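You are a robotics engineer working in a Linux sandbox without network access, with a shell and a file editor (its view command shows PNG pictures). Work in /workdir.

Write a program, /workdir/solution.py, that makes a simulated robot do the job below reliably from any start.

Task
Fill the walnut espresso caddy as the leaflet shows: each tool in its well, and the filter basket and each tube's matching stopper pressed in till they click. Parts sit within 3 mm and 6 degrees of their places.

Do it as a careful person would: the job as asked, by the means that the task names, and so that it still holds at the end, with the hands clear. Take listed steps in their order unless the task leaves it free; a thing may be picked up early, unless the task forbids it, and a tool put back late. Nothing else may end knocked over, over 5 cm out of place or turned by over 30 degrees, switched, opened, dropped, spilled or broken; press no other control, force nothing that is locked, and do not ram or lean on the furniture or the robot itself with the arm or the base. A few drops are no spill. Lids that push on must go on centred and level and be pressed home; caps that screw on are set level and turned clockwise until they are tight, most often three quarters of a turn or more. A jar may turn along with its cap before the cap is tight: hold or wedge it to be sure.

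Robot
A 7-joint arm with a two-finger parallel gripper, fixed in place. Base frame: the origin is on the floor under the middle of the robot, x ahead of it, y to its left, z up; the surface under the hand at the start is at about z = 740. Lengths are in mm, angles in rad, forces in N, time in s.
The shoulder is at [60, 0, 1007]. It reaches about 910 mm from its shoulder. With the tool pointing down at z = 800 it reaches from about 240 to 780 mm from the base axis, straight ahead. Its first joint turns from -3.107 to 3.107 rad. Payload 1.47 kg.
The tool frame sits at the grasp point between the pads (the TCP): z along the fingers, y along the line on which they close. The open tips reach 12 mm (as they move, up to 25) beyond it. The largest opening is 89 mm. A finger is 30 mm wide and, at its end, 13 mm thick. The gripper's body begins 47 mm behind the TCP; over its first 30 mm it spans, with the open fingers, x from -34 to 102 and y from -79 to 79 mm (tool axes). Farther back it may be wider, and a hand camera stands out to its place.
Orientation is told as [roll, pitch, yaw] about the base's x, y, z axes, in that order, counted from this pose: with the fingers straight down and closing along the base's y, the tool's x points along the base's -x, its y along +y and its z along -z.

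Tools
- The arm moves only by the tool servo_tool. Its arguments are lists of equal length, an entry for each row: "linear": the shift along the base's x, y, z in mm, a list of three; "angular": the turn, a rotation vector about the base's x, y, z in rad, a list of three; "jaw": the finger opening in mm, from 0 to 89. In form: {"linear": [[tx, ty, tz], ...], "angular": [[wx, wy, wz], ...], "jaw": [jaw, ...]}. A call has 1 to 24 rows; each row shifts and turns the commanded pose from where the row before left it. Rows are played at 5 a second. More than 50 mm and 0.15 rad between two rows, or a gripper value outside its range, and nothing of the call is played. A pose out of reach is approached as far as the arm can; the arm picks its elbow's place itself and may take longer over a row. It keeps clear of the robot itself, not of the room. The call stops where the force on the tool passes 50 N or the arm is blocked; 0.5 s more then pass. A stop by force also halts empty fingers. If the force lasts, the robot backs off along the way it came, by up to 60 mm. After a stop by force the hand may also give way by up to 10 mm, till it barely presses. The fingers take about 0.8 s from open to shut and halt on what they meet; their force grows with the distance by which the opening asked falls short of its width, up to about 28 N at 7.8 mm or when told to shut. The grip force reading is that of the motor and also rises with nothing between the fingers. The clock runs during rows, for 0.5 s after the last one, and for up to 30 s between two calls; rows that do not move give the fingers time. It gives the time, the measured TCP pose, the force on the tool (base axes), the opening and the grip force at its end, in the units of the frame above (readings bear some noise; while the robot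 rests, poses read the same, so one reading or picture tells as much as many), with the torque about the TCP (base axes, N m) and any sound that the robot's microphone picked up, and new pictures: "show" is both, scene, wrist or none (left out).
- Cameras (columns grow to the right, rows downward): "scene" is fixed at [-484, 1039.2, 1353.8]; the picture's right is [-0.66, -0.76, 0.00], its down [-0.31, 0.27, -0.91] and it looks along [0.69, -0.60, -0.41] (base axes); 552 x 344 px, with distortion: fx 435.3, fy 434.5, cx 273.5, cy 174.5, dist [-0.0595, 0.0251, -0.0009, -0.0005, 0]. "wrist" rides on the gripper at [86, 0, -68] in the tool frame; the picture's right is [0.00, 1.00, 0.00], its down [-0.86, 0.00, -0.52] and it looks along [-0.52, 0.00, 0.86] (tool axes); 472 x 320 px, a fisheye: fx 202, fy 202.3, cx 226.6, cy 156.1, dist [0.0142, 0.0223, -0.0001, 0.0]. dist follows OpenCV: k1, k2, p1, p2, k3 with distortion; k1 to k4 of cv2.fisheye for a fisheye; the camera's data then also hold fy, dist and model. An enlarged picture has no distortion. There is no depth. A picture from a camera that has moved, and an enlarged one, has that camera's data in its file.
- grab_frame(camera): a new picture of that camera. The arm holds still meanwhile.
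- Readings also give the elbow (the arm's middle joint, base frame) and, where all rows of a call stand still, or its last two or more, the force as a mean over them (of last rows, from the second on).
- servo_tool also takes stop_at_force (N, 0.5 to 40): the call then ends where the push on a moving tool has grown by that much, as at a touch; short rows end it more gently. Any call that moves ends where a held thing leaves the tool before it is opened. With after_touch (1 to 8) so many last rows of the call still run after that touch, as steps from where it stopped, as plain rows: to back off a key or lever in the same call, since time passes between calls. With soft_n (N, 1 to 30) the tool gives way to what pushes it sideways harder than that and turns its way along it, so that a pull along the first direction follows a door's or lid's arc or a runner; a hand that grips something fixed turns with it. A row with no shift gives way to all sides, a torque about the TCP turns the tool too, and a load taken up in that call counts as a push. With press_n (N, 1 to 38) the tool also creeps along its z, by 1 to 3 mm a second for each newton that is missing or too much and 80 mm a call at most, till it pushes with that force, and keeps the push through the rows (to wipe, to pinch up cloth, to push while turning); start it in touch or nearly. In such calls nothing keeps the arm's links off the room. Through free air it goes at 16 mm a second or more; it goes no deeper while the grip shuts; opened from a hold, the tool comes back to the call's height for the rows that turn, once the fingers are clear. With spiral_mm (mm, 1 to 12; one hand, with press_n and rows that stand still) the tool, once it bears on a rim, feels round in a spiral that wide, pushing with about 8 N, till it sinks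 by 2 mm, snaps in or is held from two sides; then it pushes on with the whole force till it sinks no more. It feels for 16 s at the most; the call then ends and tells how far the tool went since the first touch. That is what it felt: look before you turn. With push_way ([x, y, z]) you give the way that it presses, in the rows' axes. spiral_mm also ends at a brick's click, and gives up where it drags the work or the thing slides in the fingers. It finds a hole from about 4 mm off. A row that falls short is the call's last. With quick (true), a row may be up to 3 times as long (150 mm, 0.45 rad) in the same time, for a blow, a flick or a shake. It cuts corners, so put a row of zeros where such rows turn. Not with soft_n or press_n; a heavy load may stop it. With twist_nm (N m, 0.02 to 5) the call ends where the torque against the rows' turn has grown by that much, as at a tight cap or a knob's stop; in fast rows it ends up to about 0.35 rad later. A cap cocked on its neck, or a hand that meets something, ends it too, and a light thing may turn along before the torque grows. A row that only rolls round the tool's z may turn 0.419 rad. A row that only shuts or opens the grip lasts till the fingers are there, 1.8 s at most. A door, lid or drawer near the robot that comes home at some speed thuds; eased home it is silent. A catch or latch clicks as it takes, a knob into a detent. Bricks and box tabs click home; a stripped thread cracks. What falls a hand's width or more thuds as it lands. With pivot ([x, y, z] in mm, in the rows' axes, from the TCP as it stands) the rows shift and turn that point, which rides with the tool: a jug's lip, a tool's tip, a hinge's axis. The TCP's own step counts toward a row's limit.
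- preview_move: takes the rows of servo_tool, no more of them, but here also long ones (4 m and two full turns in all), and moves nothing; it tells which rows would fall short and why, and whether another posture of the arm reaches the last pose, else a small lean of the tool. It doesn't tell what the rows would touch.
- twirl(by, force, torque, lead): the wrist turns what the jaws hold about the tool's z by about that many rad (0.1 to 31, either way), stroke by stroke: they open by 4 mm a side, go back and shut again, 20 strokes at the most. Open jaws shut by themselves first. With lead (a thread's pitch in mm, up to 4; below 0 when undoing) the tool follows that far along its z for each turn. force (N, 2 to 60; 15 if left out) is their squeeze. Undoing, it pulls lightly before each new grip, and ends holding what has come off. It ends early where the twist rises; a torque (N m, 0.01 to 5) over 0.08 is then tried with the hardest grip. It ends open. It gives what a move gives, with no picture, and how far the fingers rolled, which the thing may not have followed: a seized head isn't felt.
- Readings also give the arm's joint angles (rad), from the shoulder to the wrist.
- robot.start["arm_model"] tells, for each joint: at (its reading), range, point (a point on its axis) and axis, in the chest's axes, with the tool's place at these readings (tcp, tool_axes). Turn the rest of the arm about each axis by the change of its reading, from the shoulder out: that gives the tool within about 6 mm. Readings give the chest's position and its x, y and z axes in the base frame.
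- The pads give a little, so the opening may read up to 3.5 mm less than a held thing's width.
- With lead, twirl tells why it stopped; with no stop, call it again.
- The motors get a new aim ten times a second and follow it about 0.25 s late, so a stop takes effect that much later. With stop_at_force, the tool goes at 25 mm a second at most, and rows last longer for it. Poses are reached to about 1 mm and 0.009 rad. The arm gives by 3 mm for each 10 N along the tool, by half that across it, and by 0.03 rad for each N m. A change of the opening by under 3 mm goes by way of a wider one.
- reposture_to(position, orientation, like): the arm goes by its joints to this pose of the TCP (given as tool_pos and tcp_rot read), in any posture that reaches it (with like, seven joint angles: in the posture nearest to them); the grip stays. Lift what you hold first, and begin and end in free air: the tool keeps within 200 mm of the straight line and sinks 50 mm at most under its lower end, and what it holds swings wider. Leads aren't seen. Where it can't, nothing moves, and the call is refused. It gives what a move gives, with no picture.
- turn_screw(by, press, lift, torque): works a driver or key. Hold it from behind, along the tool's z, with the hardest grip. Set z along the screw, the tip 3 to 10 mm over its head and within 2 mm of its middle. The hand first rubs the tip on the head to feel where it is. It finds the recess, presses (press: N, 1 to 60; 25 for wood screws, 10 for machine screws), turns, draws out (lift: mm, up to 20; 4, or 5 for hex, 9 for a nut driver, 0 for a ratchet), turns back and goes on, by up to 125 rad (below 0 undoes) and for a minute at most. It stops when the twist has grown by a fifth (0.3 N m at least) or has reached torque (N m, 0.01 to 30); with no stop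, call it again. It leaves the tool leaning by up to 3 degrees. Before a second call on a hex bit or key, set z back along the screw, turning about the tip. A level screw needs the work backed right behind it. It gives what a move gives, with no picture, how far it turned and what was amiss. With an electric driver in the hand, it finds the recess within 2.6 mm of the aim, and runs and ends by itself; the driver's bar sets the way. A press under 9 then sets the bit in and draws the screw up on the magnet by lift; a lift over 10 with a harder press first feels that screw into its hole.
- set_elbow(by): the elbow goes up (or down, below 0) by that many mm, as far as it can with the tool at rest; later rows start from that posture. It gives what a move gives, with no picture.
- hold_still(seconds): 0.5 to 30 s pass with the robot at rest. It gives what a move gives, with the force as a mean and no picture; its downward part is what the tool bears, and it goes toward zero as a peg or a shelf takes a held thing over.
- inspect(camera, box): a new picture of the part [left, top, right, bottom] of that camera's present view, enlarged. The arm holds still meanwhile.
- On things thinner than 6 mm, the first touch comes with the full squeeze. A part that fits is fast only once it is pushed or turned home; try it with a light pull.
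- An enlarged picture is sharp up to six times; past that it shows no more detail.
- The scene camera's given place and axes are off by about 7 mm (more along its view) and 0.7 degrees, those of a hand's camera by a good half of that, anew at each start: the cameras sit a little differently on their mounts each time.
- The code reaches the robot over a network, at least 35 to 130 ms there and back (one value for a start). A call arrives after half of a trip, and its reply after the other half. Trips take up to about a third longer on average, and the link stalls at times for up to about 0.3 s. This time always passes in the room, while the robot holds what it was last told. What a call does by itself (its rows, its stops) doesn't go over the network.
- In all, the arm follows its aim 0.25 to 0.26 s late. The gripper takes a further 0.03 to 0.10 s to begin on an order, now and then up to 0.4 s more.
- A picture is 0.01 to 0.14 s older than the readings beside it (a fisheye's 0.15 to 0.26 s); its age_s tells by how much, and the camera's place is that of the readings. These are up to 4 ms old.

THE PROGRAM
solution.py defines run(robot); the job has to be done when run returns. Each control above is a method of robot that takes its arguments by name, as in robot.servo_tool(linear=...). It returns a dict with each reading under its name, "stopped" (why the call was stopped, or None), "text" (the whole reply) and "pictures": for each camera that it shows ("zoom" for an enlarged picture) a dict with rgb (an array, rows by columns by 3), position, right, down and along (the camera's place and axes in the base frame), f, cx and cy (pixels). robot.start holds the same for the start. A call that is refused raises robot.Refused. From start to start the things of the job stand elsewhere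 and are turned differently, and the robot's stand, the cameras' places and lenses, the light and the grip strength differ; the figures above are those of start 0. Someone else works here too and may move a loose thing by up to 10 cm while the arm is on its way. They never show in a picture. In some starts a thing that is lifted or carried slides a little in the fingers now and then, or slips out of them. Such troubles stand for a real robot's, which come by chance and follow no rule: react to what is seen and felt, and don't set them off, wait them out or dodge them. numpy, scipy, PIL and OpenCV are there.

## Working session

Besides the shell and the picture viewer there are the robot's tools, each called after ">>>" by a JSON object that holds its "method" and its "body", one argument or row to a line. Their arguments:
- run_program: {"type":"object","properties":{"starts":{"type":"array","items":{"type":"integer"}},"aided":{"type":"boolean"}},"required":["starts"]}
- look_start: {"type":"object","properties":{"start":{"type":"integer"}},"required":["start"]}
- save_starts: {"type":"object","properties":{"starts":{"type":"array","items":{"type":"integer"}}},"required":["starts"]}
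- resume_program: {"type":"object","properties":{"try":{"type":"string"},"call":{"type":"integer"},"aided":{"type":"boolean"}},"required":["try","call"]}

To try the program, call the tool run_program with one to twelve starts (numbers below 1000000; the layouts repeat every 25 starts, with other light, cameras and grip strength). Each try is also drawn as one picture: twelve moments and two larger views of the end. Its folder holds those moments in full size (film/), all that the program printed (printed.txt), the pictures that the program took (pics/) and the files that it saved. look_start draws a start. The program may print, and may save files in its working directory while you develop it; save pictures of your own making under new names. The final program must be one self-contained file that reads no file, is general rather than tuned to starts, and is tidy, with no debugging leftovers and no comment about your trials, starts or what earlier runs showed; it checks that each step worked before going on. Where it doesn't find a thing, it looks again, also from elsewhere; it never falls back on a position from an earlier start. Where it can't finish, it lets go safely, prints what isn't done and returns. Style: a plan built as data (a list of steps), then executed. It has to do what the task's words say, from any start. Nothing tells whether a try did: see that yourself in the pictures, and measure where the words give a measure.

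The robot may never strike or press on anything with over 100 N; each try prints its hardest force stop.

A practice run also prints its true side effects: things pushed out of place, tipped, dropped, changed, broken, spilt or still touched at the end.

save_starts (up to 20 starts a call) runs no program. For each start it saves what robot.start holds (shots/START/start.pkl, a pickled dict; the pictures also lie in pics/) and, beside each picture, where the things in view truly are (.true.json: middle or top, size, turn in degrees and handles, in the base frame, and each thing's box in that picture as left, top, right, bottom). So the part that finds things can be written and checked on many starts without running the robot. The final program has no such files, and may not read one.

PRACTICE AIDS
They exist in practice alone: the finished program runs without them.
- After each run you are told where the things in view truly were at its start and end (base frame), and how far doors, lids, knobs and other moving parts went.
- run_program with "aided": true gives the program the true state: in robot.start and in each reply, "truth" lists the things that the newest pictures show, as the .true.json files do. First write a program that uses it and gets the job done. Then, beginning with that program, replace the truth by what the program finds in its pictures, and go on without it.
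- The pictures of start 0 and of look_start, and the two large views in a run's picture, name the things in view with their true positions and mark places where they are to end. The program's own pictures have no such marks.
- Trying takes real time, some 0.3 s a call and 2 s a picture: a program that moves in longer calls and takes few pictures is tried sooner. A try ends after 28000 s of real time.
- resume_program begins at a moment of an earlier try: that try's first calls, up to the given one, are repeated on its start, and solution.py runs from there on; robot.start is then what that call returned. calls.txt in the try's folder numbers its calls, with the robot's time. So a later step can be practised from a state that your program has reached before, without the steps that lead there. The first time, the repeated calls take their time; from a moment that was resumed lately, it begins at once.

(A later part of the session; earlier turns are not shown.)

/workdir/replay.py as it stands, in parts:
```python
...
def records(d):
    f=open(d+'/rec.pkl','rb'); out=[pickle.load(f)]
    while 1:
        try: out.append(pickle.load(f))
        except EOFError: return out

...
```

```bash
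cd /workdir && cat dev.py build.py replay.py m8.py n4.py n10.py; ls runs | tail -15
```

```text
# ======== development tracing
import pickle as _pk, time as _tm, traceback as _tb, sys as _sys
np.set_printoptions(suppress=True, linewidth=200, precision=1)
_S = dict(n=0, t=_tm.time(), clock=0, f=None, truth=None)
def L(*a):
    print('%4d %4.0f %4.0f' % (_S['n'], _S['clock'], _tm.time() - _S['t']), *a, file=_S['f'], flush=True)
class Tap:
    def __init__(s, robot, rec):
        s._r, s.start, s.Refused, s._f = robot, robot.start, robot.Refused, rec and open('rec.pkl', 'wb')
        if rec: _pk.dump(robot.start, s._f)
    def __getattr__(s, name):
        def f(**k):
            _S['n'] += 1
            if _S['n'] > 2000: raise SystemExit('too many calls')
            try: r = getattr(s._r, name)(**k)
            except s.Refused as e:
                L('REFUSED', name, str(e)[:200])
                if s._f: _pk.dump((name, k, str(e)), s._f)
                raise
            _S['clock'] = r.get('clock', _S['clock']); _S['truth'] = r.get('truth', _S['truth'])
            if s._f:
                c = dict(r); c['pictures'] = {n: {a: b for a, b in p.items() if a != 'rgb'} for n, p in r.get('pictures', {}).items()}
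                _pk.dump((name, k, c), s._f); s._f.flush()
            if r.get('stopped') and 'as much as was asked' not in r['stopped']: L('   STOP', name, r['stopped'][:110])
            if r.get('heard'): L('   HEARD', r['heard'])
            return r
        return f
def _wrap(owner, name, after):
    get = owner.get if isinstance(owner, dict) else lambda n: getattr(owner, n)
    old = get(name)
    def new(*a, **k):
        r = old(*a, **k); after(r, *a, **k); return r
    if isinstance(owner, dict): owner[name] = new
    else: setattr(owner, name, new)
def _loc(j, T): return '%s t%.1f' % ((inverse(j.caddy) @ T)[:3, 3], np.degrees(angle(T[:3, 2], UP)))
def _sg(s): return 'c%.2f e%.2f' % (s.colour, s.edges)
def _tilt(t): return np.degrees(angle(t[:3, 2], -UP))
_wrap(globals(), 'fit_caddy', lambda r, v, c, *a, **k: L('   caddy', len(v), (inverse(c) @ r[0])[:3, 3], 'yaw %.2f' % np.degrees(difference(c, r[0])[1][2]), 'sup %.2f' % (r[1] or 0), 'z %.1f' % r[0][2, 3]))
_wrap(globals(), 'find_scenery', lambda r, v, c: L('scenery', [(inverse(c) @ T)[:2, 3] for _, T in r]))
_wrap(globals(), 'fit_held', lambda r, v, p, h, hid: L('   held', 'c e%.2f' % r[1], 'dmid', apply(inverse(v.tool) @ r[0], p.shape.middle) - apply(inverse(h), p.shape.middle), 'drot', np.degrees(difference(inverse(h), inverse(v.tool) @ r[0])[1]), 'w', v.opening))
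_wrap(Job, 'seek', lambda r, j, n, e, *a, **k: L('  seek', n, len(e.views), *([_loc(j, r[0].pose), _sg(r[0])] + ['| next %.0f %s' % (gap(PARTS[n].shape, s.pose, r[0].pose), _sg(s)) for s in r if gap(PARTS[n].shape, s.pose, r[0].pose) > 4][:1] if r else ['none'])))
def _rc(r, j, n, e):
    d = inverse(j.known()[n]) @ r.pose; m = PARTS[n].shape.middle
    if len(e.views) != 2 or r.merit < 0.5 or PARTS[n].sits(j.caddy, j.known()[n]): L('  recheck', n, len(e.views), _sg(r), apply(d, m) - m, 't%.1f' % np.degrees(angle(d[:3, 2], UP)))
_wrap(Job, 'recheck', _rc)
_wrap(Planner, 'pick', lambda r, p, T, sh: L('  plan b%.0f tilt %.0f tight %.1f' % (_tilt(r[0]), _tilt(r[1]), p.relief.tightness(r[1][None], hand_points(*p.part.taking))[0]), r[0][:3, 3]))
_wrap(Job, 'release', lambda r, j, T: L('  release', _loc(j, T)))
_wrap(Job, 'clear_beside', lambda r, j, n: L('CLEARED', n))
_wrap(Job, 'seat', lambda r, j, n: L('SEATED', n))
_wrap(Job, 'press', lambda r, j, n: L('PRESSED', n))
_wrap(Arm, 'align', lambda r, a, g: L('   align', difference(g, a.tool)[0], np.degrees(difference(g, a.tool)[1])))
_wrap(Arm, 'feel_in', lambda r, a, f: L('   SPIRAL'))
_wrap(Job, 'insert', lambda r, j, g: L('   insert', r, difference(g, j.arm.tool)[0], 'tilt %.0f' % _tilt(g), 'F', j.arm.force))
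_wrap(Arm, 'look', lambda r, a, *x: setattr(r, 'n', _S['n']))
def _fit(kind, name, views, T, extra=None):
    _pk.dump(dict(kind=kind, name=name, views=[(v.n, v.tool, v.opening) for v in views], T=T, mount=views[0].camera.mount, white=views[0].camera.white, extra=extra), _S['fits']); _S['fits'].flush()
_wrap(globals(), 'fit_held', lambda r, v, p, h, hid: _fit('held', p.kind, [v], r[0], h))
_wrap(globals(), 'fit_caddy', lambda r, v, c, *a, **k: _fit('caddy', 'caddy', v, r[0]))
_wrap(Job, 'recheck', lambda r, j, n, e: _fit('recheck', PARTS[n].kind, e.views, r.pose, (j.caddy, j.known()[n])))
_wrap(Job, 'seek', lambda r, j, n, e, *a, **k: r and _fit('seek', PARTS[n].kind, e.views, r[0].pose, j.caddy))
_old_init = Trouble.__init__
def _ti(s, *a): L('TROUBLE', *a); _old_init(s, *a)
Trouble.__init__ = _ti
_run = run
def run(robot, rec=True):
    _S['f'] = open('trace.txt', 'w') if rec else _sys.stdout
    _S['fits'] = open('fits.pkl' if rec else robot.d + '/fits.pkl', 'wb')
    try: _run(Tap(robot, rec))
    except Exception:
        L(_tb.format_exc()); raise
    L('END')
import glob,sys
src=''.join(open(f).read() for f in sorted(glob.glob('/workdir/src/*.py'))).rstrip()+'\n'
open('/workdir/sol.py','w').write(src)
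if len(sys.argv)>1:
    extra=''.join(open(f).read() for f in sys.argv[1:] if f!='clean')
    open('/workdir/solution.py','w').write(src+extra)
# replay.py RUNDIR : runs the recorded solution.py (or current build with 'new') against the recorded replies
import sys,pickle,cv2,numpy as np,glob
import functools
@functools.lru_cache(None)
def picmap(d):
    calls=[i for i,r in enumerate(records(d)) if i and r[0]=='inspect']
    return dict(zip(calls,sorted((f[:-4] for f in glob.glob(d+'/pics/*_zoom.png')),key=lambda f:int(f.split('/')[-1].split('_')[0]))))
class Done(BaseException): pass
class Replay:
    class Refused(Exception): pass
    def __init__(s,d,upto=10**9):
        s.d=d; s.f=open(d+'/rec.pkl','rb'); s.start=pickle.load(s.f); s.n=0; s.upto=upto
    def __getattr__(s,name):
        def f(**k):
            s.n+=1
            if s.n>s.upto: raise Done
            try: nm,kk,r=pickle.load(s.f)
            except EOFError: raise Done
            if nm!=name: print('DIVERGED',s.n,nm,name); raise Done
            if isinstance(r,str): raise s.Refused(r)
            for c,p in r['pictures'].items(): p['rgb']=cv2.imread(picmap(s.d)[s.n]+'.png')[:,:,::-1].copy()
            return r
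        return f
def records(d):
    f=open(d+'/rec.pkl','rb'); out=[pickle.load(f)]
    while 1:
        try: out.append(pickle.load(f))
        except EOFError: return out

def fits(d):
    f=open(d+'/fits.pkl','rb'); out=[]
    while 1:
        try: out.append(pickle.load(f))
        except Exception: return out
def views(d,fit,sol):
    import json
    class Cam: mount=fit['mount']; white=fit['white']
    V=[]
    for n,tool,op in fit['views']:
        p=json.load(open(picmap(d)[n]+'.json')); p['rgb']=cv2.imread(picmap(d)[n]+'.png')[:,:,::-1].copy()
        v=sol.View(p,tool,op,Cam); v.rgb=p['rgb'].astype('f4'); v.n=n; V.append(v)
    return V
if __name__=='__main__':
    import solution
    try: solution.run(Replay(sys.argv[1],int(sys.argv[2])),False)
    except Done: pass
import re,glob,sys,numpy as np
for d in sorted(glob.glob(f'runs/{sys.argv[1]}_*')):
    name=''; seq=[]
    def flush(end):
        global seq
        if seq and (any(b for b,_ in seq) or end[0]): print(d[-3:],name,' ; '.join(t for _,t in seq),'=>',end[1])
        seq=[]
    for l in open(d+'/trace.txt'):
        w=l.split(); v=lambda s:[np.array(x.split(),float) for x in re.findall(r'\[([-\d. e]+)\]',s)]
        if len(w)<4: continue
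        if w[3]=='recheck' and not seq: name=' '.join(w[4:6])
        if w[3]=='held':
            a,b=v(l); seq.append((np.linalg.norm(a)>2.2 or np.linalg.norm(b)>2.5,'%s %s%s x%.1f z%.1f r%.0f'%(w[0],w[4],w[5],a[0],a[2],b[1])))
        if w[3]=='SPIRAL': seq.append((False,'SP'))
        if w[3]=='insert': a=v(l)[0]; flush((abs(a[2])>2.5 and 'basket' not in name or np.hypot(*a[:2])>2.2,'%s %s'%(w[4],a)))
        if w[3]=='TROUBLE': flush((True,' '.join(w[4:9])))
        if w[3]=='release': flush((False,'down'))
import re,glob,sys,numpy as np
st={}
for d in sorted(glob.glob(f'runs/{sys.argv[1]}_*')):
    name=''; sp=''
    for l in open(d+'/trace.txt'):
        w=l.split(); v=lambda s:[np.array(x.split(),float) for x in re.findall(r'\[([-\d. e]+)\]',s)]
        if len(w)<4: continue
        if w[3]=='recheck' and ' 1 c' in l: name=l.split('recheck ')[1].split(' 1 c')[0].split()[-1]
        if w[3]=='SPIRAL': sp='S'
        if w[3]=='insert': a=v(l); st.setdefault(name,[]).append('%s%.1f/%.0f'%(sp,a[0][2],a[1][2])); sp=''
for k,v in st.items(): print(k,' '.join(v))
import re,glob,sys,numpy as np
from replay import *
np.set_printoptions(suppress=True,linewidth=200,precision=2)
st={}
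for d in sorted(glob.glob(f'runs/{sys.argv[1]}_*')):
    H={f['views'][0][0]:f for f in fits(d) if f['kind']=='held'}; c=np.zeros(3); sp=0
    for l in open(d+'/trace.txt'):
        w=l.split(); v=lambda s:[np.array(x.split(),float) for x in re.findall(r'\[([-\d. e]+)\]',s)]
        if len(w)<4: continue
        if w[3]=='plan': c=np.zeros(3); sp=0; r=0
        if w[3]=='held': c=c+v(l)[0]; r+=v(l)[1][1]; f=H[int(w[0])]
        if w[3]=='SPIRAL': sp=1
        if w[3]=='insert' and abs(c[2])<3.2:
            o=v(l)[0]@f['views'][0][1][:3,:3]; st.setdefault(f['name'].split()[-1],[]).append((*c,r,*o,sp))
for k,v in st.items():
    v=np.array(v); print('%-11s'%k,len(v),'corr',v[:,:4].mean(0),'sd',v[:,:4].std(0),'end',v[:,4:7].mean(0),'sd',v[:,4:7].std(0),'slope x %.2f z %.2f'%(np.polyfit(v[:,0],v[:,4],1)[0],np.polyfit(v[:,2],v[:,6],1)[0]),'SP',[tuple(x[:2].round(1).tolist()) for x in v if x[7]])
013_start218
013_start219
013_start220
014_start200
014_start204
014_start205
014_start210
014_start211
014_start214
014_start215
014_start217
014_start221
014_start222
014_start223
014_start224
```

```bash
cd /workdir && for d in runs/013_* runs/014_*; do awk -v d=${d: -3} '/ plan /{p=$0} /held/{h=$0} /left the tool/{print d, $1, "|", substr(p,16,60), "|", substr(h,16,60)}' $d/trace.txt; done | head -30; ls runs/014_start224; cat runs/014_start224/printed.txt | head -20
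```

```text
201 822 |   plan b0 tilt 0 tight 0.2 [ 0.   0.  41.5] |    STOP servo_tool stopped in row 4: the held thing left the
202 704 |   plan b0 tilt 24 tight 0.2 [ 0.   0.  41.5] |    STOP servo_tool stopped in row 5: the held thing left the
202 711 |   plan b0 tilt 24 tight 0.2 [ 0.   0.  41.5] |    STOP servo_tool stopped in row 6: the held thing left the
202 736 |   plan b0 tilt 24 tight 0.2 [ 0.   0.  41.5] |    STOP servo_tool stopped in row 5: the held thing left the
202 743 |   plan b0 tilt 24 tight 0.2 [ 0.   0.  41.5] |    STOP servo_tool stopped in row 5: the held thing left the
203 918 |   plan b0 tilt 0 tight 0.2 [ 0.   0.  41.5] |    STOP servo_tool stopped in row 4: the held thing left the
206 673 |   plan b0 tilt 0 tight 0.2 [ 0.   0.  41.5] |    STOP servo_tool stopped in row 4: the held thing left the
209 622 |   plan b0 tilt 0 tight 0.2 [ 0.  0. 78.] |    STOP reposture_to the held thing left the tool; the comma
209 622 |   plan b0 tilt 0 tight 0.2 [ 0.  0. 78.] | TROUBLE the held thing left the tool; the commanded pose is 
209 653 |   plan b0 tilt 0 tight 0.2 [ 0.   0.  73.5] |    STOP reposture_to the held thing left the tool; the comma
209 653 |   plan b0 tilt 0 tight 0.2 [ 0.   0.  73.5] | TROUBLE the held thing left the tool; the commanded pose is 
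212 782 |   plan b0 tilt 0 tight 0.2 [ 0.   0.  41.5] |    STOP servo_tool stopped in row 4: the held thing left the
213 682 |   plan b0 tilt 0 tight 0.2 [ 0.   0.  41.5] |    STOP servo_tool stopped in row 4: the held thing left the
216 647 |   plan b0 tilt 19 tight 0.3 [ 0.   0.  67.2] |    STOP servo_tool stopped in row 5: the held thing left the
216 1052 |   plan b0 tilt 24 tight 0.2 [ 0.   0.  41.5] |    STOP servo_tool stopped in row 4: the held thing left the
218 719 |   plan b0 tilt 0 tight 0.2 [ 0.   0.  41.5] |    STOP servo_tool stopped in row 4: the held thing left the
204 698 |   plan b0 tilt 0 tight 0.2 [ 0.   0.  41.5] |    STOP servo_tool stopped in row 5: the held thing left the
210 393 |   plan b20 tilt 20 tight 0.2 [ 7.2  0.  65.9] |    STOP servo_tool stopped in row 5: the held thing left the
210 539 |   plan b10 tilt 10 tight 0.2 [-2.9  0.  77.7] |    STOP servo_tool stopped in row 5: the held thing left the
210 540 |   plan b10 tilt 10 tight 0.2 [-2.9  0.  77.7] |    STOP servo_tool stopped in row 1: the held thing left the
210 540 |   plan b10 tilt 10 tight 0.2 [-2.9  0.  77.7] | TROUBLE stopped in row 1: the held thing left the tool; the 
210 741 |   plan b0 tilt 0 tight 0.2 [ 0.   0.  41.5] |    STOP servo_tool stopped in row 5: the held thing left the
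211 650 |   plan b0 tilt 0 tight 0.2 [ 0.   0.  41.5] |    STOP servo_tool stopped in row 4: the held thing left the
217 723 |   plan b0 tilt 0 tight 0.2 [ 0.   0.  41.5] |    STOP servo_tool stopped in row 5: the held thing left the
222 542 |   plan b0 tilt 0 tight 0.2 [ 0.   0.  42.5] |    STOP servo_tool stopped in row 5: the held thing left the
222 699 |   plan b0 tilt 0 tight 0.2 [ 0.   0.  41.5] |    STOP servo_tool stopped in row 4: the held thing left the
223 667 |   plan b0 tilt 0 tight 0.2 [ 0.   0.  41.5] |    STOP servo_tool stopped in row 4: the held thing left the
calls.txt
film.png
fits.pkl
printed.txt
rec.pkl
solution.py
trace.txt
brush: stopped in row 4: the force on the tool changed by as much as was asked; the commanded pose now lies on the row's line, as far along as the tool got
brush: the hand cannot get at it
brush: the hand cannot get at it
brush: there is no place to take it to
brush: there is no place to take it to
brush: the hand cannot get at it
brush: the hand cannot get at it
brush: there is no place to take it to
seat brush: it could not be seated
brush: the hand cannot get at it
brush: there is no place to take it to
brush: there is no place to take it to
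brush: there is no place to take it to
brush: there is no place to take it to
brush: there is no place to take it to
brush: the hand cannot get at it
brush: there is no place to take it to
seat brush: it could not be seated
Not done: seat brush.
```

```bash
cd /workdir && cat k3.py k4.py par.sh; cat src/d_caddy.py | head -70; sed -n 1,200p src/f_colour.py
```

```text
from k4 import *
def ang(t): return round(np.degrees(np.arccos(np.clip(-t[2,2],-1,1))))
for s in eval(sys.argv[1]):
    j=job(s); C=j.caddy; out=[]; t0=time.time()
    for a,n in FILLING:
        if a=='press':
            j.planner(n).thumb(PARTS[n].seat(C)); continue
        if n not in j.loose: out.append(n+' MISSING'); j.seated.add(n); continue
        txt=n.replace(' ','')[:5]+n.split()[-1][0]
        for k in range(4):
            try:
                P=j.planner(n); T=j.loose[n]; h,tool=P.pick(T,0); _,t2,fin=P.destination(h[None],np.zeros(1))
            except Trouble as e: txt+=' FAIL '+str(e); break
            tg=lambda t,o: P.relief.tightness(t[None],hand_points(*o))[0]
            a,b=tg(tool,P.part.taking),tg(t2,P.part.leaving); q=j.arm.chain.solve(np.array([tool,t2]))[0]
            if not fin or ang(t2)>3 or max(a,b)>1.2: txt+=' [t%d b%d %d(%.1f)>%d(%.1f)%s]'%(np.degrees(angle(T[:3,2],UP)),ang(h),ang(tool),a,ang(t2),b,' q6 %.2f'%q[:,5].min() if q[:,5].min()<0.25 else '')
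            if fin: break
            j.loose[n]=t2@inverse(h)
        del j.loose[n]; j.seated.add(n)
        if ' ' in txt: out.append(txt)
    print(s,round(time.time()-t0),'s',' | '.join(out),flush=True)
from ov import *
ALL=pickle.load(open('v/all.pkl','rb'))
class FR:
    Refused=Exception
    start=pickle.load(open('shots/0/start.pkl','rb'))
def job(s):
    f=f'v/scen{s}.pkl'
    if not os.path.exists(f):
        L,cam,V,C=load(s); S=[v for v in V if v.tag in('cal','survey')]; cam.white=board_colour(S,C).astype('f4')
        pickle.dump((C,[(sh is LEAFLET,T) for sh,T in find_scenery(S,C)]),open(f,'wb'))
    C,sc=pickle.load(open(f,'rb'))
    j=Job(FR); j.caddy=C; j.scenery=[(LEAFLET if a else CLOTH,T) for a,T in sc]; g=['inner glass','outer glass']
    for n,T in ALL[s]:
        n=g.pop(0) if n=='glass' else n; j.loose[n]=steadied(PARTS[n].shape,T)
    return j
if __name__=='__main__':
  ims=[]
  for s in eval(sys.argv[1]):
    j=job(s); R=j.relief(); m=R.maps[0][420:1120,200:1250]
    im=cv2.applyColorMap(np.uint8(np.clip((m+42)*2,0,255)),cv2.COLORMAP_TURBO)[:,:,::-1].copy()
    sh=apply(inverse(R.frame),j.shoulder)[:2]-(200,420)
    cv2.circle(im,tuple(sh.astype(int)),715,(255,255,255),1)
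    for n,T in j.loose.items():
        if T[2,2]<0.8: p=apply(inverse(R.frame)@T,[0,0,PARTS[n].shape.height])[:2]-(200,420); cv2.circle(im,tuple(p.astype(int)),5,(255,255,255),-1)
    ims.append(im[::-1])
  sheet(ims,2,'v/a.png',0.7,eval(sys.argv[1]))
export OMP_NUM_THREADS=1 OPENBLAS_NUM_THREADS=1
python3 $1 "$2[::2]" > v/o1.txt 2>&1 & sleep 2; python3 $1 "$2[1::2]" > v/o2.txt 2>&1; wait; cat v/o1.txt v/o2.txt
# ---------------------------------------------------------------------------------------------------- finding the caddy

def plane_grid(frame, half_x, half_y, pitch):
    x, y = np.meshgrid(np.arange(-half_x, half_x + 1, pitch), np.arange(-half_y, half_y + 1, pitch))
    return apply(frame, np.stack([x, y, 0 * x], -1))


def spot_caddy(view):
    """The caddy's rough pose in a wide view, by matching a drawing of its top face."""
    pitch, half = 4, np.add(CADDY_HALF, 12)
    drawing = np.full((2 * half[1] + pitch, 2 * half[0] + pitch, 3), (175, 145, 100), np.float32)
    middle = half + pitch // 2
    cv2.rectangle(drawing, tuple(middle - CADDY_HALF), tuple(middle + CADDY_HALF), (90, 62, 54), -1)
    for x, y, r in WELLS.values():
        cv2.circle(drawing, tuple(middle + (x, y)), round(r), (105, 70, 45) if r > 20 else (20, 20, 20), -1)
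    for place, colour in DOTS.items():
        cv2.circle(drawing, tuple(middle + place), DOT_RADIUS, colour, -1)
    drawing = np.log(cv2.resize(drawing, None, fx=1 / pitch, fy=1 / pitch, interpolation=cv2.INTER_AREA) + 20)
    picture = np.log(view.smooth + 20)
    neutral = float(np.median(picture))
    picture[~view.free] = neutral
    best = (-1.0, None)
    for yaw in np.arange(0, 2 * np.pi, np.radians(3)):
        grid = plane_grid(pose((*view.eye[:2], CADDY_HEIGHT), UP * yaw), 640, 640, pitch)
        match = cv2.matchTemplate(view.sample(picture, grid, neutral), drawing, cv2.TM_CCOEFF_NORMED)
        _, quality, _, (column, row) = cv2.minMaxLoc(match)
        if quality > best[0]:
            best = (quality, pose(grid[row + half[1] // pitch, column + half[0] // pitch], UP * yaw))
    return best[1]


def fit_caddy(views, caddy, reaches, hidden, calibrate=False):
    """Fits the caddy's edges, and with calibrate also its height and the camera's mount.

    Gives the pose and the edges' support, which is None if too little of the caddy is in view.
    """
    outline, directions = caddy_outline()
    camera, support = views[0].camera, None
    for reach in reaches:
        rows = []
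        for view in views:
            points, tangents = apply(caddy, outline), directions @ caddy[:3, :3].T
            keep = view.shows(points, 8) & ~hidden(view.eye, points)
            if keep.sum() < 40:
                continue
            points = points[keep]
            normals, offsets, strength, pixel = view.edge_profiles(points, tangents[keep], reach)
            axes = view.pose[:3, :3]
            jacobian = np.c_[normals, np.cross(points - caddy[:3, 3], normals)[:, 2],
                             -normals @ axes, -np.cross(points - view.eye, normals) @ axes]
            rows.append((jacobian, *edge_peaks(offsets, strength), np.full(len(points), pixel)))
        if not rows:
            return caddy, None
        fixed = 1.0 if calibrate else 1e12
        stiffness = np.r_[0.01, 0.01, fixed, 100, [0.1 * fixed] * 3, [1e4 * fixed] * 3]
        step, explained = solve_edges(*map(np.concatenate, zip(*rows)), reach / 5, stiffness)
        caddy = shifted(turned(caddy, UP * step[3], caddy[:3, 3]), step[:3])
        camera.mount = camera.mount @ pose(step[4:7], step[7:])
        support = float(explained.mean())
    return caddy, support


# ---------------------------------------------------------------------------------------------------- finding the parts

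# Mean, spread and correlations of log(red / green), log(blue / green) and log(brightness), relative to the board.
MATERIALS = {
    "board": ((0.00, 0.00, -0.01), (0.02, 0.03, 0.18), (-0.4, -0.4, 0.3)),
    "table": ((0.09, -0.10, -0.37), (0.03, 0.07, 0.18), (-0.8, -0.4, 0.4)),
    "red": ((0.70, 0.12, -0.70), (0.20, 0.11, 0.37), (0.0, -0.3, 0.7)),
    "teal": ((-0.68, 0.21, -0.54), (0.20, 0.08, 0.32), (-0.6, -0.2, 0.7)),
    "yellow": ((0.11, -0.77, -0.36), (0.05, 0.25, 0.36), (-0.6, -0.7, 0.5)),
    "beans": ((-0.14, 0.15, -0.67), (0.04, 0.05, 0.25), (-0.6, -0.2, 0.4)),
    "glass": ((-0.16, 0.12, -0.31), (0.05, 0.06, 0.20), (-0.6, 0.1, -0.1)),
    "black": ((-0.05, 0.11, -1.20), (0.06, 0.11, 0.32), (-0.8, -0.3, 0.3)),
    "hollow": ((-0.05, 0.09, -1.85), (0.06, 0.10, 0.55), (-0.7, -0.3, 0.3)),
    "walnut": ((0.16, -0.01, -1.03), (0.07, 0.11, 0.32), (-0.8, -0.5, 0.6)),
    "copper": ((0.53, -0.53, -0.75), (0.09, 0.20, 0.45), (-0.8, -0.7, 0.7)),
    "steel": ((-0.14, 0.27, -0.27), (0.03, 0.04, 0.40), (-0.3, -0.2, 0.5)),
    "beech": ((0.16, -0.24, -0.51), (0.04, 0.08, 0.25), (-0.8, -0.5, 0.6)),
    "bristles": ((0.04, -0.09, -0.58), (0.03, 0.06, 0.27), (-0.7, -0.6, 0.7)),
    "paper": ((-0.10, 0.18, 0.15), (0.025, 0.05, 0.22), (-0.6, -0.3, 0.3)),
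}
LAYERS = {material: index for index, material in enumerate(MATERIALS)}


def board_colour(views, caddy):
    grid = plane_grid(shifted(caddy @ pose((*BOARD_MIDDLE, 0)), UP * BOARD_TOP), *np.subtract(BOARD_HALF, 10), 8)
    bare = ground(caddy, grid) < caddy[2, 3]
    return np.median(np.vstack([view.sample(view.smooth, grid)[view.shows(grid) & bare] for view in views]), axis=0)


def likeness(view):
    """For each material and pixel: from 1 where it looks like that material to -1 where it looks like another."""
    red, green, blue = cv2.split(np.log(view.smooth * np.float32(150 / view.camera.white) + 10))
    colour = np.reshape([red - green, blue - green, (red + green + blue) / 3 - np.float32(np.log(160))], (3, -1))
    density = []
    for mean, spread, (a, b, c) in MATERIALS.values():
        root = np.linalg.cholesky(np.outer(spread, spread) * [[1, a, b], [a, 1, c], [b, c, 1]]).astype(np.float32)
        distance = np.square(np.linalg.inv(root) @ (colour - np.float32(mean)[:, None])).sum(0)
        density.append(1 / np.square(np.square(1 + distance / 5)) / np.diag(root).prod())
    density = np.reshape(density, (-1, *red.shape))
    rivals = density[:2].sum(0) + 0.1 * (density.sum(0) - density) + 0.05
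    return (density - rivals) / (density + rivals) * view.free


class Evidence:
    """What some views say about the materials at any place. A match counts for little where no wood lies behind it."""
    SCALE = 127

    def __init__(self, views, caddy, clutter=()):
        self.views, self.layers = views, []
        table = apply(caddy, box_corners([(-650, 520), (TABLE_FRONT, 520), (TABLE_TOP, TABLE_TOP)]))
        for view in views:
            trust = np.where(view.hull_mask([table]) & ~view.hull_mask(clutter), 1, 0.25).astype(np.float32)
            layers = likeness(view) * self.SCALE
            self.layers.append(np.minimum(layers, layers * trust).astype(np.int8))

    def explain(self, solids):
        """Lets the pixels of these solids no longer speak for anything else."""
        for view, layers in zip(self.views, self.layers):
            covered = view.hull_mask(solids)
            layers[:, covered] = np.minimum(layers[:, covered], 0)

    def peaks(self, shape, caddy, region, count):
        """The places in the region (x and y ranges about the caddy) most like the part's telltale patch."""
        (left, right), (front, back) = region
        x, y, z = np.meshgrid(np.arange(left, right, 5), np.arange(front, back, 5), np.arange(TABLE_TOP + 11, 65, 10))
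        grid = apply(caddy, np.stack([x, y, z], -1).reshape(len(x), -1, 3)).astype(np.float32)
        total, seen = 0, 0.7
        for view, layers in zip(self.views, self.layers):
            blur = max(int(1.5 * shape.patch_radius * view.focal / (view.eye[2] - caddy[2, 3])), 1)
            layer = layers[[LAYERS[material] for material in shape.telltale]].max(0, initial=0) / np.float32(self.SCALE)
            values = view.sample(np.sqrt(cv2.blur(layer, (blur, blur)) + 1e-4) * view.free, grid)
            total, seen = total + values, seen + (values != 0)
        score, grid, found = (total / seen).ravel(), grid.reshape(-1, 3), []
        while len(found) < count and score.max() > 0.1:
            found.append(grid[score.argmax()])
            score[np.hypot(*(grid - found[-1]).T[:2]) < 2 * shape.patch_radius + 8] = -1
        return found

    def score(self, shape, tried, count=240):
        """For a stack of poses: the evidence summed over the part's area in all views, and that area."""
        pick = np.flatnonzero(shape.materials != "chrome")
        pick = pick[::1 + len(pick) // count]
        layer = np.array([LAYERS[material] for material in shape.materials[pick]])
        points = np.c_[shape.points[pick], np.ones(len(pick))].T.astype(np.float32)
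        middles = apply(tried, [shape.middle])[:, 0]
        total, area = np.zeros(len(tried)), np.zeros(len(tried))
        for view, layers in zip(self.views, self.layers):
            if not view.frames(middles, -60 - shape.reach).any():
                continue
            x, y, depth = ((view.matrix @ tried).astype(np.float32) @ points).swapaxes(0, 1)
            column, row = ((v / np.maximum(depth, 1) + 0.5).astype(np.int32) for v in (x, y))
            inside = (column > 0) & (column < view.size[0]) & (row > 0) & (row < view.size[1]) & (depth > 1)
            pixel = (row * view.size[0] + column) * inside
            toward = np.einsum("ni,nij->nj", unit(view.eye - middles), tried[:, :3, :3])
            facing = np.maximum(toward @ shape.normals[pick].T, 0) * inside
            total += (layers.ravel()[pixel + layer * view.free.size] * facing).sum(1)
            area += (view.free.ravel()[pixel] * facing).sum(1)
        return total / self.SCALE, area

    def climb(self, shape, T, spread, turning, rest=lambda tried: tried, rounds=9):
        """Improves a pose by trying random neighbours, ever closer. Gives it with its mean and total evidence."""
        random = np.random.default_rng(0)
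        for scale in 0.75 ** np.arange(rounds):
            steps = random.normal(size=(50, 6)) * scale * np.r_[spread, spread, 0, turning]
            steps[0] = 0
            turns = Rotation.from_rotvec(steps[:, 3:]).as_matrix() @ T[:3, :3]
            tried = rest(poses(apply(T, shape.middle) + steps[:, :3] - turns @ shape.middle, turns))
            total, area = self.score(shape, tried)
            T = tried[total.argmax()]
        return T, total.max() / (area[total.argmax()] + 1e-6), total.max()
```

```bash
cd /workdir && for d in runs/013_* runs/014_*; do grep -n "slipped\|TROUBLE the held\|not seen between" $d/trace.txt | cut -d: -f1 | while read n; do echo "== ${d: -3}"; sed -n "$((n-5)),$((n))p" $d/trace.txt | grep -v "caddy" | cut -c1-130; done; done | head -90; python3 m8.py 014 | cut -c1-220
```

```text
== 201
 702 1166 2102 SEATED leveller
 710 1176 2122   seek portafilter 2 [234.3 125.2 -28.4] t6.0 c0.74 e0.62 | next 69 c0.75 e0.40
 710 1176 2127   plan b30 tilt 24 tight 0.4 [-58.   -0.   40.3]
 715 1192 2138   recheck portafilter 1 c0.81 e0.55 [-0.3  0.4 -1.1] t1.6
 720 1202 2161    held c-0.35 e0.51 dmid [-1.3 -0.3  1.5] drot [-0.1 -0.1 -0. ] w 22.8
 720 1202 2161 TROUBLE it is not seen between the fingers
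== 201
 710 1176 2127   plan b30 tilt 24 tight 0.4 [-58.   -0.   40.3]
 715 1192 2138   recheck portafilter 1 c0.81 e0.55 [-0.3  0.4 -1.1] t1.6
 720 1202 2161    held c-0.35 e0.51 dmid [-1.3 -0.3  1.5] drot [-0.1 -0.1 -0. ] w 22.8
 720 1202 2161 TROUBLE it is not seen between the fingers
 725 1223 2193    held c-0.59 e0.46 dmid [-1.1 -0.5  1.3] drot [-0.1 -0.3 -0. ] w 22.8
 725 1223 2193 TROUBLE it is not seen between the fingers
== 209
 610 1003 1748   seek tamper 2 [-295.2  -90.   -29.6] t0.2 c0.59 e0.65 | next 99 c0.56 e0.14
 610 1003 1764   plan b0 tilt 0 tight 0.2 [ 0.  0. 78.]
 615 1017 1774   recheck tamper 1 c0.56 e0.68 [-0.1  0.9 -1.6] t0.3
 620 1026 1784    held c0.35 e0.61 dmid [-0.2 -0.8 -0. ] drot [-0.  -0.2 -0. ] w 33.6
 622 1032 1789    STOP reposture_to the held thing left the tool; the commanded pose is now the measured one
 622 1032 1789 TROUBLE the held thing left the tool; the commanded pose is now the measured one
== 209
 641 1057 1821   seek tamper 2 [-249.8  -64.2  -29.5] t0.2 c0.55 e0.64 | next 70 c0.36 e0.15
 641 1057 1835   plan b0 tilt 0 tight 0.2 [ 0.   0.  73.5]
 646 1072 1842   recheck tamper 1 c0.59 e0.68 [-0.1  1.  -2. ] t0.4
 651 1081 1852    held c0.41 e0.63 dmid [-0.3 -0.7 -0.1] drot [-0.3  0.2  0. ] w 33.6
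 653 1084 1856    STOP reposture_to the held thing left the tool; the commanded pose is now the measured one
 653 1084 1856 TROUBLE the held thing left the tool; the commanded pose is now the measured one
== 213
 408  706 1296   recheck cup 2 c0.02 e0.72 [-0.3 -0.3 -0.5] t0.1
 408  706 1296 SEATED cup
 416  716 1315   seek inner glass 2 [290.9 179.5 -29.6] t0.1 c0.93 e0.75 | next 57 c0.93 e0.58
 416  716 1325   plan b10 tilt 10 tight 0.2 [ 3.7  0.  66.9]
 421  728 1332   recheck inner glass 1 c0.94 e0.65 [ 0.2 -0.4  0.6] t0.1
 426  738 1338 TROUBLE it slipped out of the fingers
== 216
 631 1043 1906 SEATED inner glass
 639 1055 1924   seek outer glass 2 [-395.   -12.9  -35.2] t19.4 c0.76 e0.76 | next 14 c0.59 e0.59
 639 1055 1930   plan b0 tilt 19 tight 0.3 [ 0.   0.  67.2]
 644 1066 1939   recheck outer glass 1 c0.74 e0.77 [0.1 0.4 0.5] t0.4
 647 1076 1944    STOP servo_tool stopped in row 5: the held thing left the tool; the commanded pose is now the measured one
 650 1078 1946 TROUBLE it slipped out of the fingers
== 216
 940 1583 2531    held c0.30 e0.58 dmid [-0.   0.2 -0.5] drot [0.2 0.2 0.6] w 22.9
 943 1591 2537   release [-324.5   80.8  -29.6] t0.0
 952 1604 2549   seek portafilter 2 [-324.3   80.5  -29.4] t5.8 c0.87 e0.55 | next 67 c0.84 e0.46
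 952 1604 2551   plan b0 tilt 6 tight 0.4 [-68.   -0.   40.5]
 957 1615 2556   recheck portafilter 1 c0.83 e0.54 [ 0.3 -0.4 -0.4] t1.1
 962 1625 2563 TROUBLE it slipped out of the fingers
== 210
 382  672 1263   seek inner glass 2 [ 81.9 251.9 -41.7] t0.1 c0.57 e0.79 | next 14 c0.45 e0.65
 382  672 1273   plan b20 tilt 20 tight 0.2 [ 7.2  0.  65.9]
 387  685 1284   recheck inner glass 1 c0.34 e0.70 [0.4 0.2 0.2] t0.0
 392  694 1297    held c e0.73 dmid [ 0.2  0.1 -0.2] drot [ 0.1 -0.2  0. ] w 41.9
 393  698 1311    STOP servo_tool stopped in row 5: the held thing left the tool; the commanded pose is now the measured one
 398  704 1319 TROUBLE it slipped out of the fingers
== 222
 526  900 1659 SEATED tamper
 534  912 1677   seek leveller 2 [-270.8  170.1  -29.1] t0.3 c0.89 e0.77 | next 10 c0.94 e0.34
 534  912 1683   plan b0 tilt 0 tight 0.2 [ 0.   0.  42.5]
 539  927 1690   recheck leveller 1 c0.88 e0.74 [ 0.1  0.3 -0.2] t0.7
 542  935 1695    STOP servo_tool stopped in row 5: the held thing left the tool; the commanded pose is now the measured one
 545  937 1697 TROUBLE it slipped out of the fingers
204 inner glass 455 ce0.67 x0.3 z-0.5 r0 ; 460 ce0.69 x1.2 z-1.2 r0 ; SP => True [1.6 0.2 2.8]
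205 yellow tube 149 ce0.76 x0.4 z-0.6 r0 ; 154 ce0.73 x0.8 z3.0 r1 => True [ 0.  -0.7  1.2]
205 inner glass 433 ce0.79 x-0.1 z-0.3 r-0 ; 438 ce0.73 x0.8 z4.5 r-1 ; 443 ce0.72 x0.3 z-0.3 r-0 => True [-0.4 -1.1  2.5]
205 tamper 1 521 ce0.64 x-0.0 z-0.4 r-0 ; 526 ce0.61 x0.6 z-0.8 r-0 ; SP => True [1.  2.5 2.2]
210 red tube 72 ce0.83 x1.1 z4.2 r-0 ; 75 ce0.77 x-0.0 z0.2 r0 ; SP => True [0.4 0.6 1.3]
210 inner glass 392 ce0.73 x0.2 z-0.2 r-0 => it slipped out of the
211 brush 1 324 ce0.52 x0.3 z-0.7 r-0 ; 329 ce0.51 x-0.2 z0.1 r0 ; SP => True [-0.7  2.2 -1.1]
214 brush 1 383 ce0.61 x-0.4 z2.5 r1 ; 388 ce0.35 x-0.3 z-0.8 r-0 ; SP => True [ 1.   0.  -1.4]
215 inner glass 448 ce0.75 x0.3 z-0.2 r-0 ; 453 ce0.70 x0.9 z-1.2 r-0 => True [ 0.6 -0.4  3. ]
217 yellow tube 165 ce0.76 x0.6 z-0.7 r0 ; 170 ce0.84 x1.0 z2.3 r0 => True [-0.1  0.1  0.9]
217 red stopper 208 ce0.83 x-0.2 z-0.2 r-1 ; 212 ce0.76 x-0.1 z-0.0 r-0 => True [ 1.9  0.3 -2.6]
217 teal stopper 251 ce0.77 x-0.2 z-0.7 r-1 ; 256 ce0.70 x0.2 z0.1 r-0 => True [ 0.8 -0.4 -3.5]
217 yellow stopper 295 ce0.85 x-0.2 z-0.8 r-1 ; 300 ce0.79 x-0.2 z0.1 r-1 ; SP => True [-1.   0.6 -2.6]
222 outer glass 429 ce0.77 x-0.1 z0.0 r-0 ; 434 ce0.70 x1.4 z4.1 r1 ; 439 ce0.58 x0.3 z-0.5 r-0 => True [ 0.7 -0.6  2. ]
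223 leveller 1 549 ce0.78 x1.1 z-1.0 r0 ; 554 ce0.80 x0.7 z3.8 r0 ; SP => True [-0.2  2.6  2.5]
224 brush 1 439 ce0.54 x-0.8 z2.5 r0 ; 444 ce0.47 x-0.3 z0.3 r-0 ; SP => False [ 3.1 -1.1 18.9]
224 brush 1 458 ce0.53 x-3.1 z-2.3 r-34 => stopped in row 4: the
224 inner glass 650 ce0.74 x0.5 z-0.7 r-0 ; 655 ce0.70 x1.2 z-1.4 r0 => True [ 0.7 -0.7  2.7]
224 portafilter 1 843 ce0.55 x0.5 z-2.2 r-0 ; 848 ce0.51 x0.2 z-0.6 r0 => True [ 0.2 -0.2  1.8]
```

```bash
cd /workdir && cat n11.py; cat > n12.py <<'E'
import glob,sys,numpy as np
from replay import *
np.set_printoptions(suppress=True,linewidth=200,precision=2)
rows=[];desc=[]
for d in sorted(glob.glob('runs/014_*')):
    R=records(d)
    for i in range(2,len(R)-3):
        a,b,c=R[i-1],R[i],R[i+1]
        if a[0]=='hold_still' and b[0]=='servo_tool' and not isinstance(b[2],str):
            L=np.sum(b[1]['linear'],0); p0=np.array(a[2]['tool_pos'])
            r=p0[:2]-(60,0); r/=np.linalg.norm(r); B=np.array([[*r,0],[-r[1],r[0],0],[0,0,1]])
            if 0<np.linalg.norm(L)<3 and c[0]=='hold_still':
                rows.append((*(B@L),*(B@(np.array(c[2]['tool_pos'])-p0)),*(B@(np.array(b[2]['tool_pos'])-p0))))
rows=np.array(rows); print(len(rows))
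for k,n in enumerate(('radial','tang')):
    for lo,hi in ((0,.15),(.15,.3),(.3,.45),(.45,.6),(.6,.9),(.9,1.3),(1.3,3)):
        m=(abs(rows[:,k])>=lo)&(abs(rows[:,k])<hi); s=np.sign(rows[m,k])
        print(n,lo,hi,m.sum(),'cmd %.2f'%abs(rows[m,k]).mean(),'moved',np.percentile(rows[m,3+k]*s,[10,30,50,70,90]),'after-call',np.percentile(rows[m,6+k]*s,[10,50,90]))
E
python3 n12.py
```

```text
import re,glob,sys,numpy as np
from replay import *
np.set_printoptions(suppress=True,linewidth=200,precision=1)
k=0
for d in sorted(glob.glob(f'runs/{sys.argv[1]}_*'))[:2]:
    R=records(d); last=0
    for l in open(d+'/trace.txt'):
        w=l.split(); v=lambda s:[np.array(x.split(),float) for x in re.findall(r'\[([-\d. e]+)\]',s)]
        if len(w)<4: continue
        if w[3]=='held': last=int(w[0])
        if w[3]=='align':
            n=int(w[0]); goal=np.array(R[n][2]['tool_pos'])-v(l)[0]; rad=goal[:2]-(60,0); rad/=np.linalg.norm(rad); A=np.array([[*rad,0],[-rad[1],rad[0],0],[0,0,1]])
            s=''
            for i in range(last+1,n+2):
                e=A@(R[i][2]['tool_pos']-goal)
                if R[i][0]=='servo_tool': s+=' >%s'%e[:2]
                elif R[i][0]=='hold_still': s+='=%s'%e[:2]
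            k+=1
            if k<22: print(s.replace('[','(').replace(']',')').replace('  ',' '))
377
radial 0 0.15 89 cmd 0.08 moved [-0.33  0.    0.08  0.34  0.72] after-call [-0.36  0.06  0.72]
radial 0.15 0.3 100 cmd 0.22 moved [-0.08  0.01  0.17  0.45  0.82] after-call [-0.09  0.16  0.83]
radial 0.3 0.45 81 cmd 0.37 moved [0.   0.14 0.45 0.69 0.99] after-call [0.   0.47 1.13]
radial 0.45 0.6 52 cmd 0.52 moved [0.02 0.36 0.58 0.82 1.18] after-call [0.03 0.62 1.34]
radial 0.6 0.9 42 cmd 0.73 moved [0.5  0.85 1.12 1.31 1.48] after-call [0.52 1.12 1.57]
radial 0.9 1.3 11 cmd 1.02 moved [1.16 1.43 1.49 1.53 1.86] after-call [1.08 1.43 1.77]
radial 1.3 3 2 cmd 1.38 moved [2.01 2.04 2.07 2.1  2.13] after-call [2.03 2.08 2.13]
tang 0 0.15 69 cmd 0.07 moved [-0.51 -0.12  0.    0.28  0.66] after-call [-0.58  0.    0.8 ]
tang 0.15 0.3 109 cmd 0.22 moved [-0.08  0.    0.22  0.59  0.91] after-call [-0.14  0.21  0.99]
tang 0.3 0.45 82 cmd 0.37 moved [0.   0.09 0.45 0.74 1.08] after-call [-0.    0.44  1.17]
tang 0.45 0.6 50 cmd 0.52 moved [0.12 0.43 0.65 0.87 1.11] after-call [0.12 0.77 1.23]
tang 0.6 0.9 56 cmd 0.73 moved [0.27 0.73 0.88 1.19 1.5 ] after-call [0.09 0.94 1.56]
tang 0.9 1.3 10 cmd 1.06 moved [1.21 1.47 1.55 1.66 1.78] after-call [1.43 1.7  1.79]
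tang 1.3 3 1 cmd 1.45 moved [2.04 2.04 2.04 2.04 2.04] after-call [2.31 2.31 2.31]
```

```bash
cd /workdir && cat > n13.py <<'E'
import glob,sys,numpy as np
from replay import *
np.set_printoptions(suppress=True,linewidth=200,precision=2)
first=[];pairs=[];al=[]
for d in sorted(glob.glob('runs/014_*')):
    R=records(d); aim=None; E={}
    for i in range(1,len(R)):
        n,k,r=R[i]
        if isinstance(r,str) or n=='inspect': 
            if i-1 in E: E[i]=E[i-1]
            continue
        if n=='reposture_to': aim=np.array(k['position'])
        if n=='servo_tool' and aim is not None: aim=aim+np.sum(k['linear'],0)
        if r['stopped'] or 'press_n' in k: aim=None
        if aim is None: continue
        p=np.array(r['tool_pos']); q=p[:2]-(60,0); q/=np.linalg.norm(q); B=np.array([[*q,0],[-q[1],q[0],0],[0,0,1]])
        E[i]=B@(p-aim)
        if n=='servo_tool' and k.get('stop_at_force')==5 and i-1 in E:
            L=np.sum(k['linear'],0)
            if L[2]<-25 and k['jaw'][0]>0: pairs.append((*E[i-1],*E[i]))
            if k['jaw'][0]==0 and abs(L[2]+17)<3 and R[i+1][0]=='hold_still': first.append((d,i))
    for dd,i in first:
        if dd==d and i+1 in E:
            s=[E[i-1],E[i+1]]; j=i+1
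            while R[j+1][0]=='servo_tool' and np.linalg.norm(np.sum(R[j+1][1]['linear'],0))<3 and j+2 in E and R[j+2][0]=='hold_still': j+=2; s.append(E[j])
            al.append(s)
P=np.array(pairs); print(len(P),'mean',P.mean(0),'sd',P.std(0),'corr',[round(np.corrcoef(P[:,k],P[:,3+k])[0,1],2) for k in range(3)])
for m in range(5):
    A=np.array([s[m] for s in al if len(s)>m]); print(m,len(A),A.mean(0),A.std(0),end=' ')
    if m: Bq=np.array([s[m-1] for s in al if len(s)>m]); print('corr prev',[round(np.corrcoef(A[:,k],Bq[:,k])[0,1],2) for k in range(3)],end='')
    print()
E
python3 n13.py
```

```text
193 mean [-0.05 -0.01  0.19  0.   -0.09 -0.2 ] sd [0.4  0.47 0.45 0.43 0.43 0.69] corr [np.float64(0.05), np.float64(-0.1), np.float64(0.24)]
0 166 [0.   0.05 0.1 ] [0.5  0.5  0.47] 
1 166 [ 0.07 -0.05  0.16] [0.46 0.47 0.39] corr prev [np.float64(0.09), np.float64(0.29), np.float64(0.16)]
2 138 [ 0.1  -0.09  0.08] [0.51 0.51 0.47] corr prev [np.float64(0.7), np.float64(0.66), np.float64(0.66)]
3 124 [ 0.05 -0.04  0.07] [0.47 0.46 0.45] corr prev [np.float64(0.6), np.float64(0.55), np.float64(0.67)]
4 112 [0.04 0.   0.03] [0.4  0.5  0.44] corr prev [np.float64(0.53), np.float64(0.54), np.float64(0.59)]
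```

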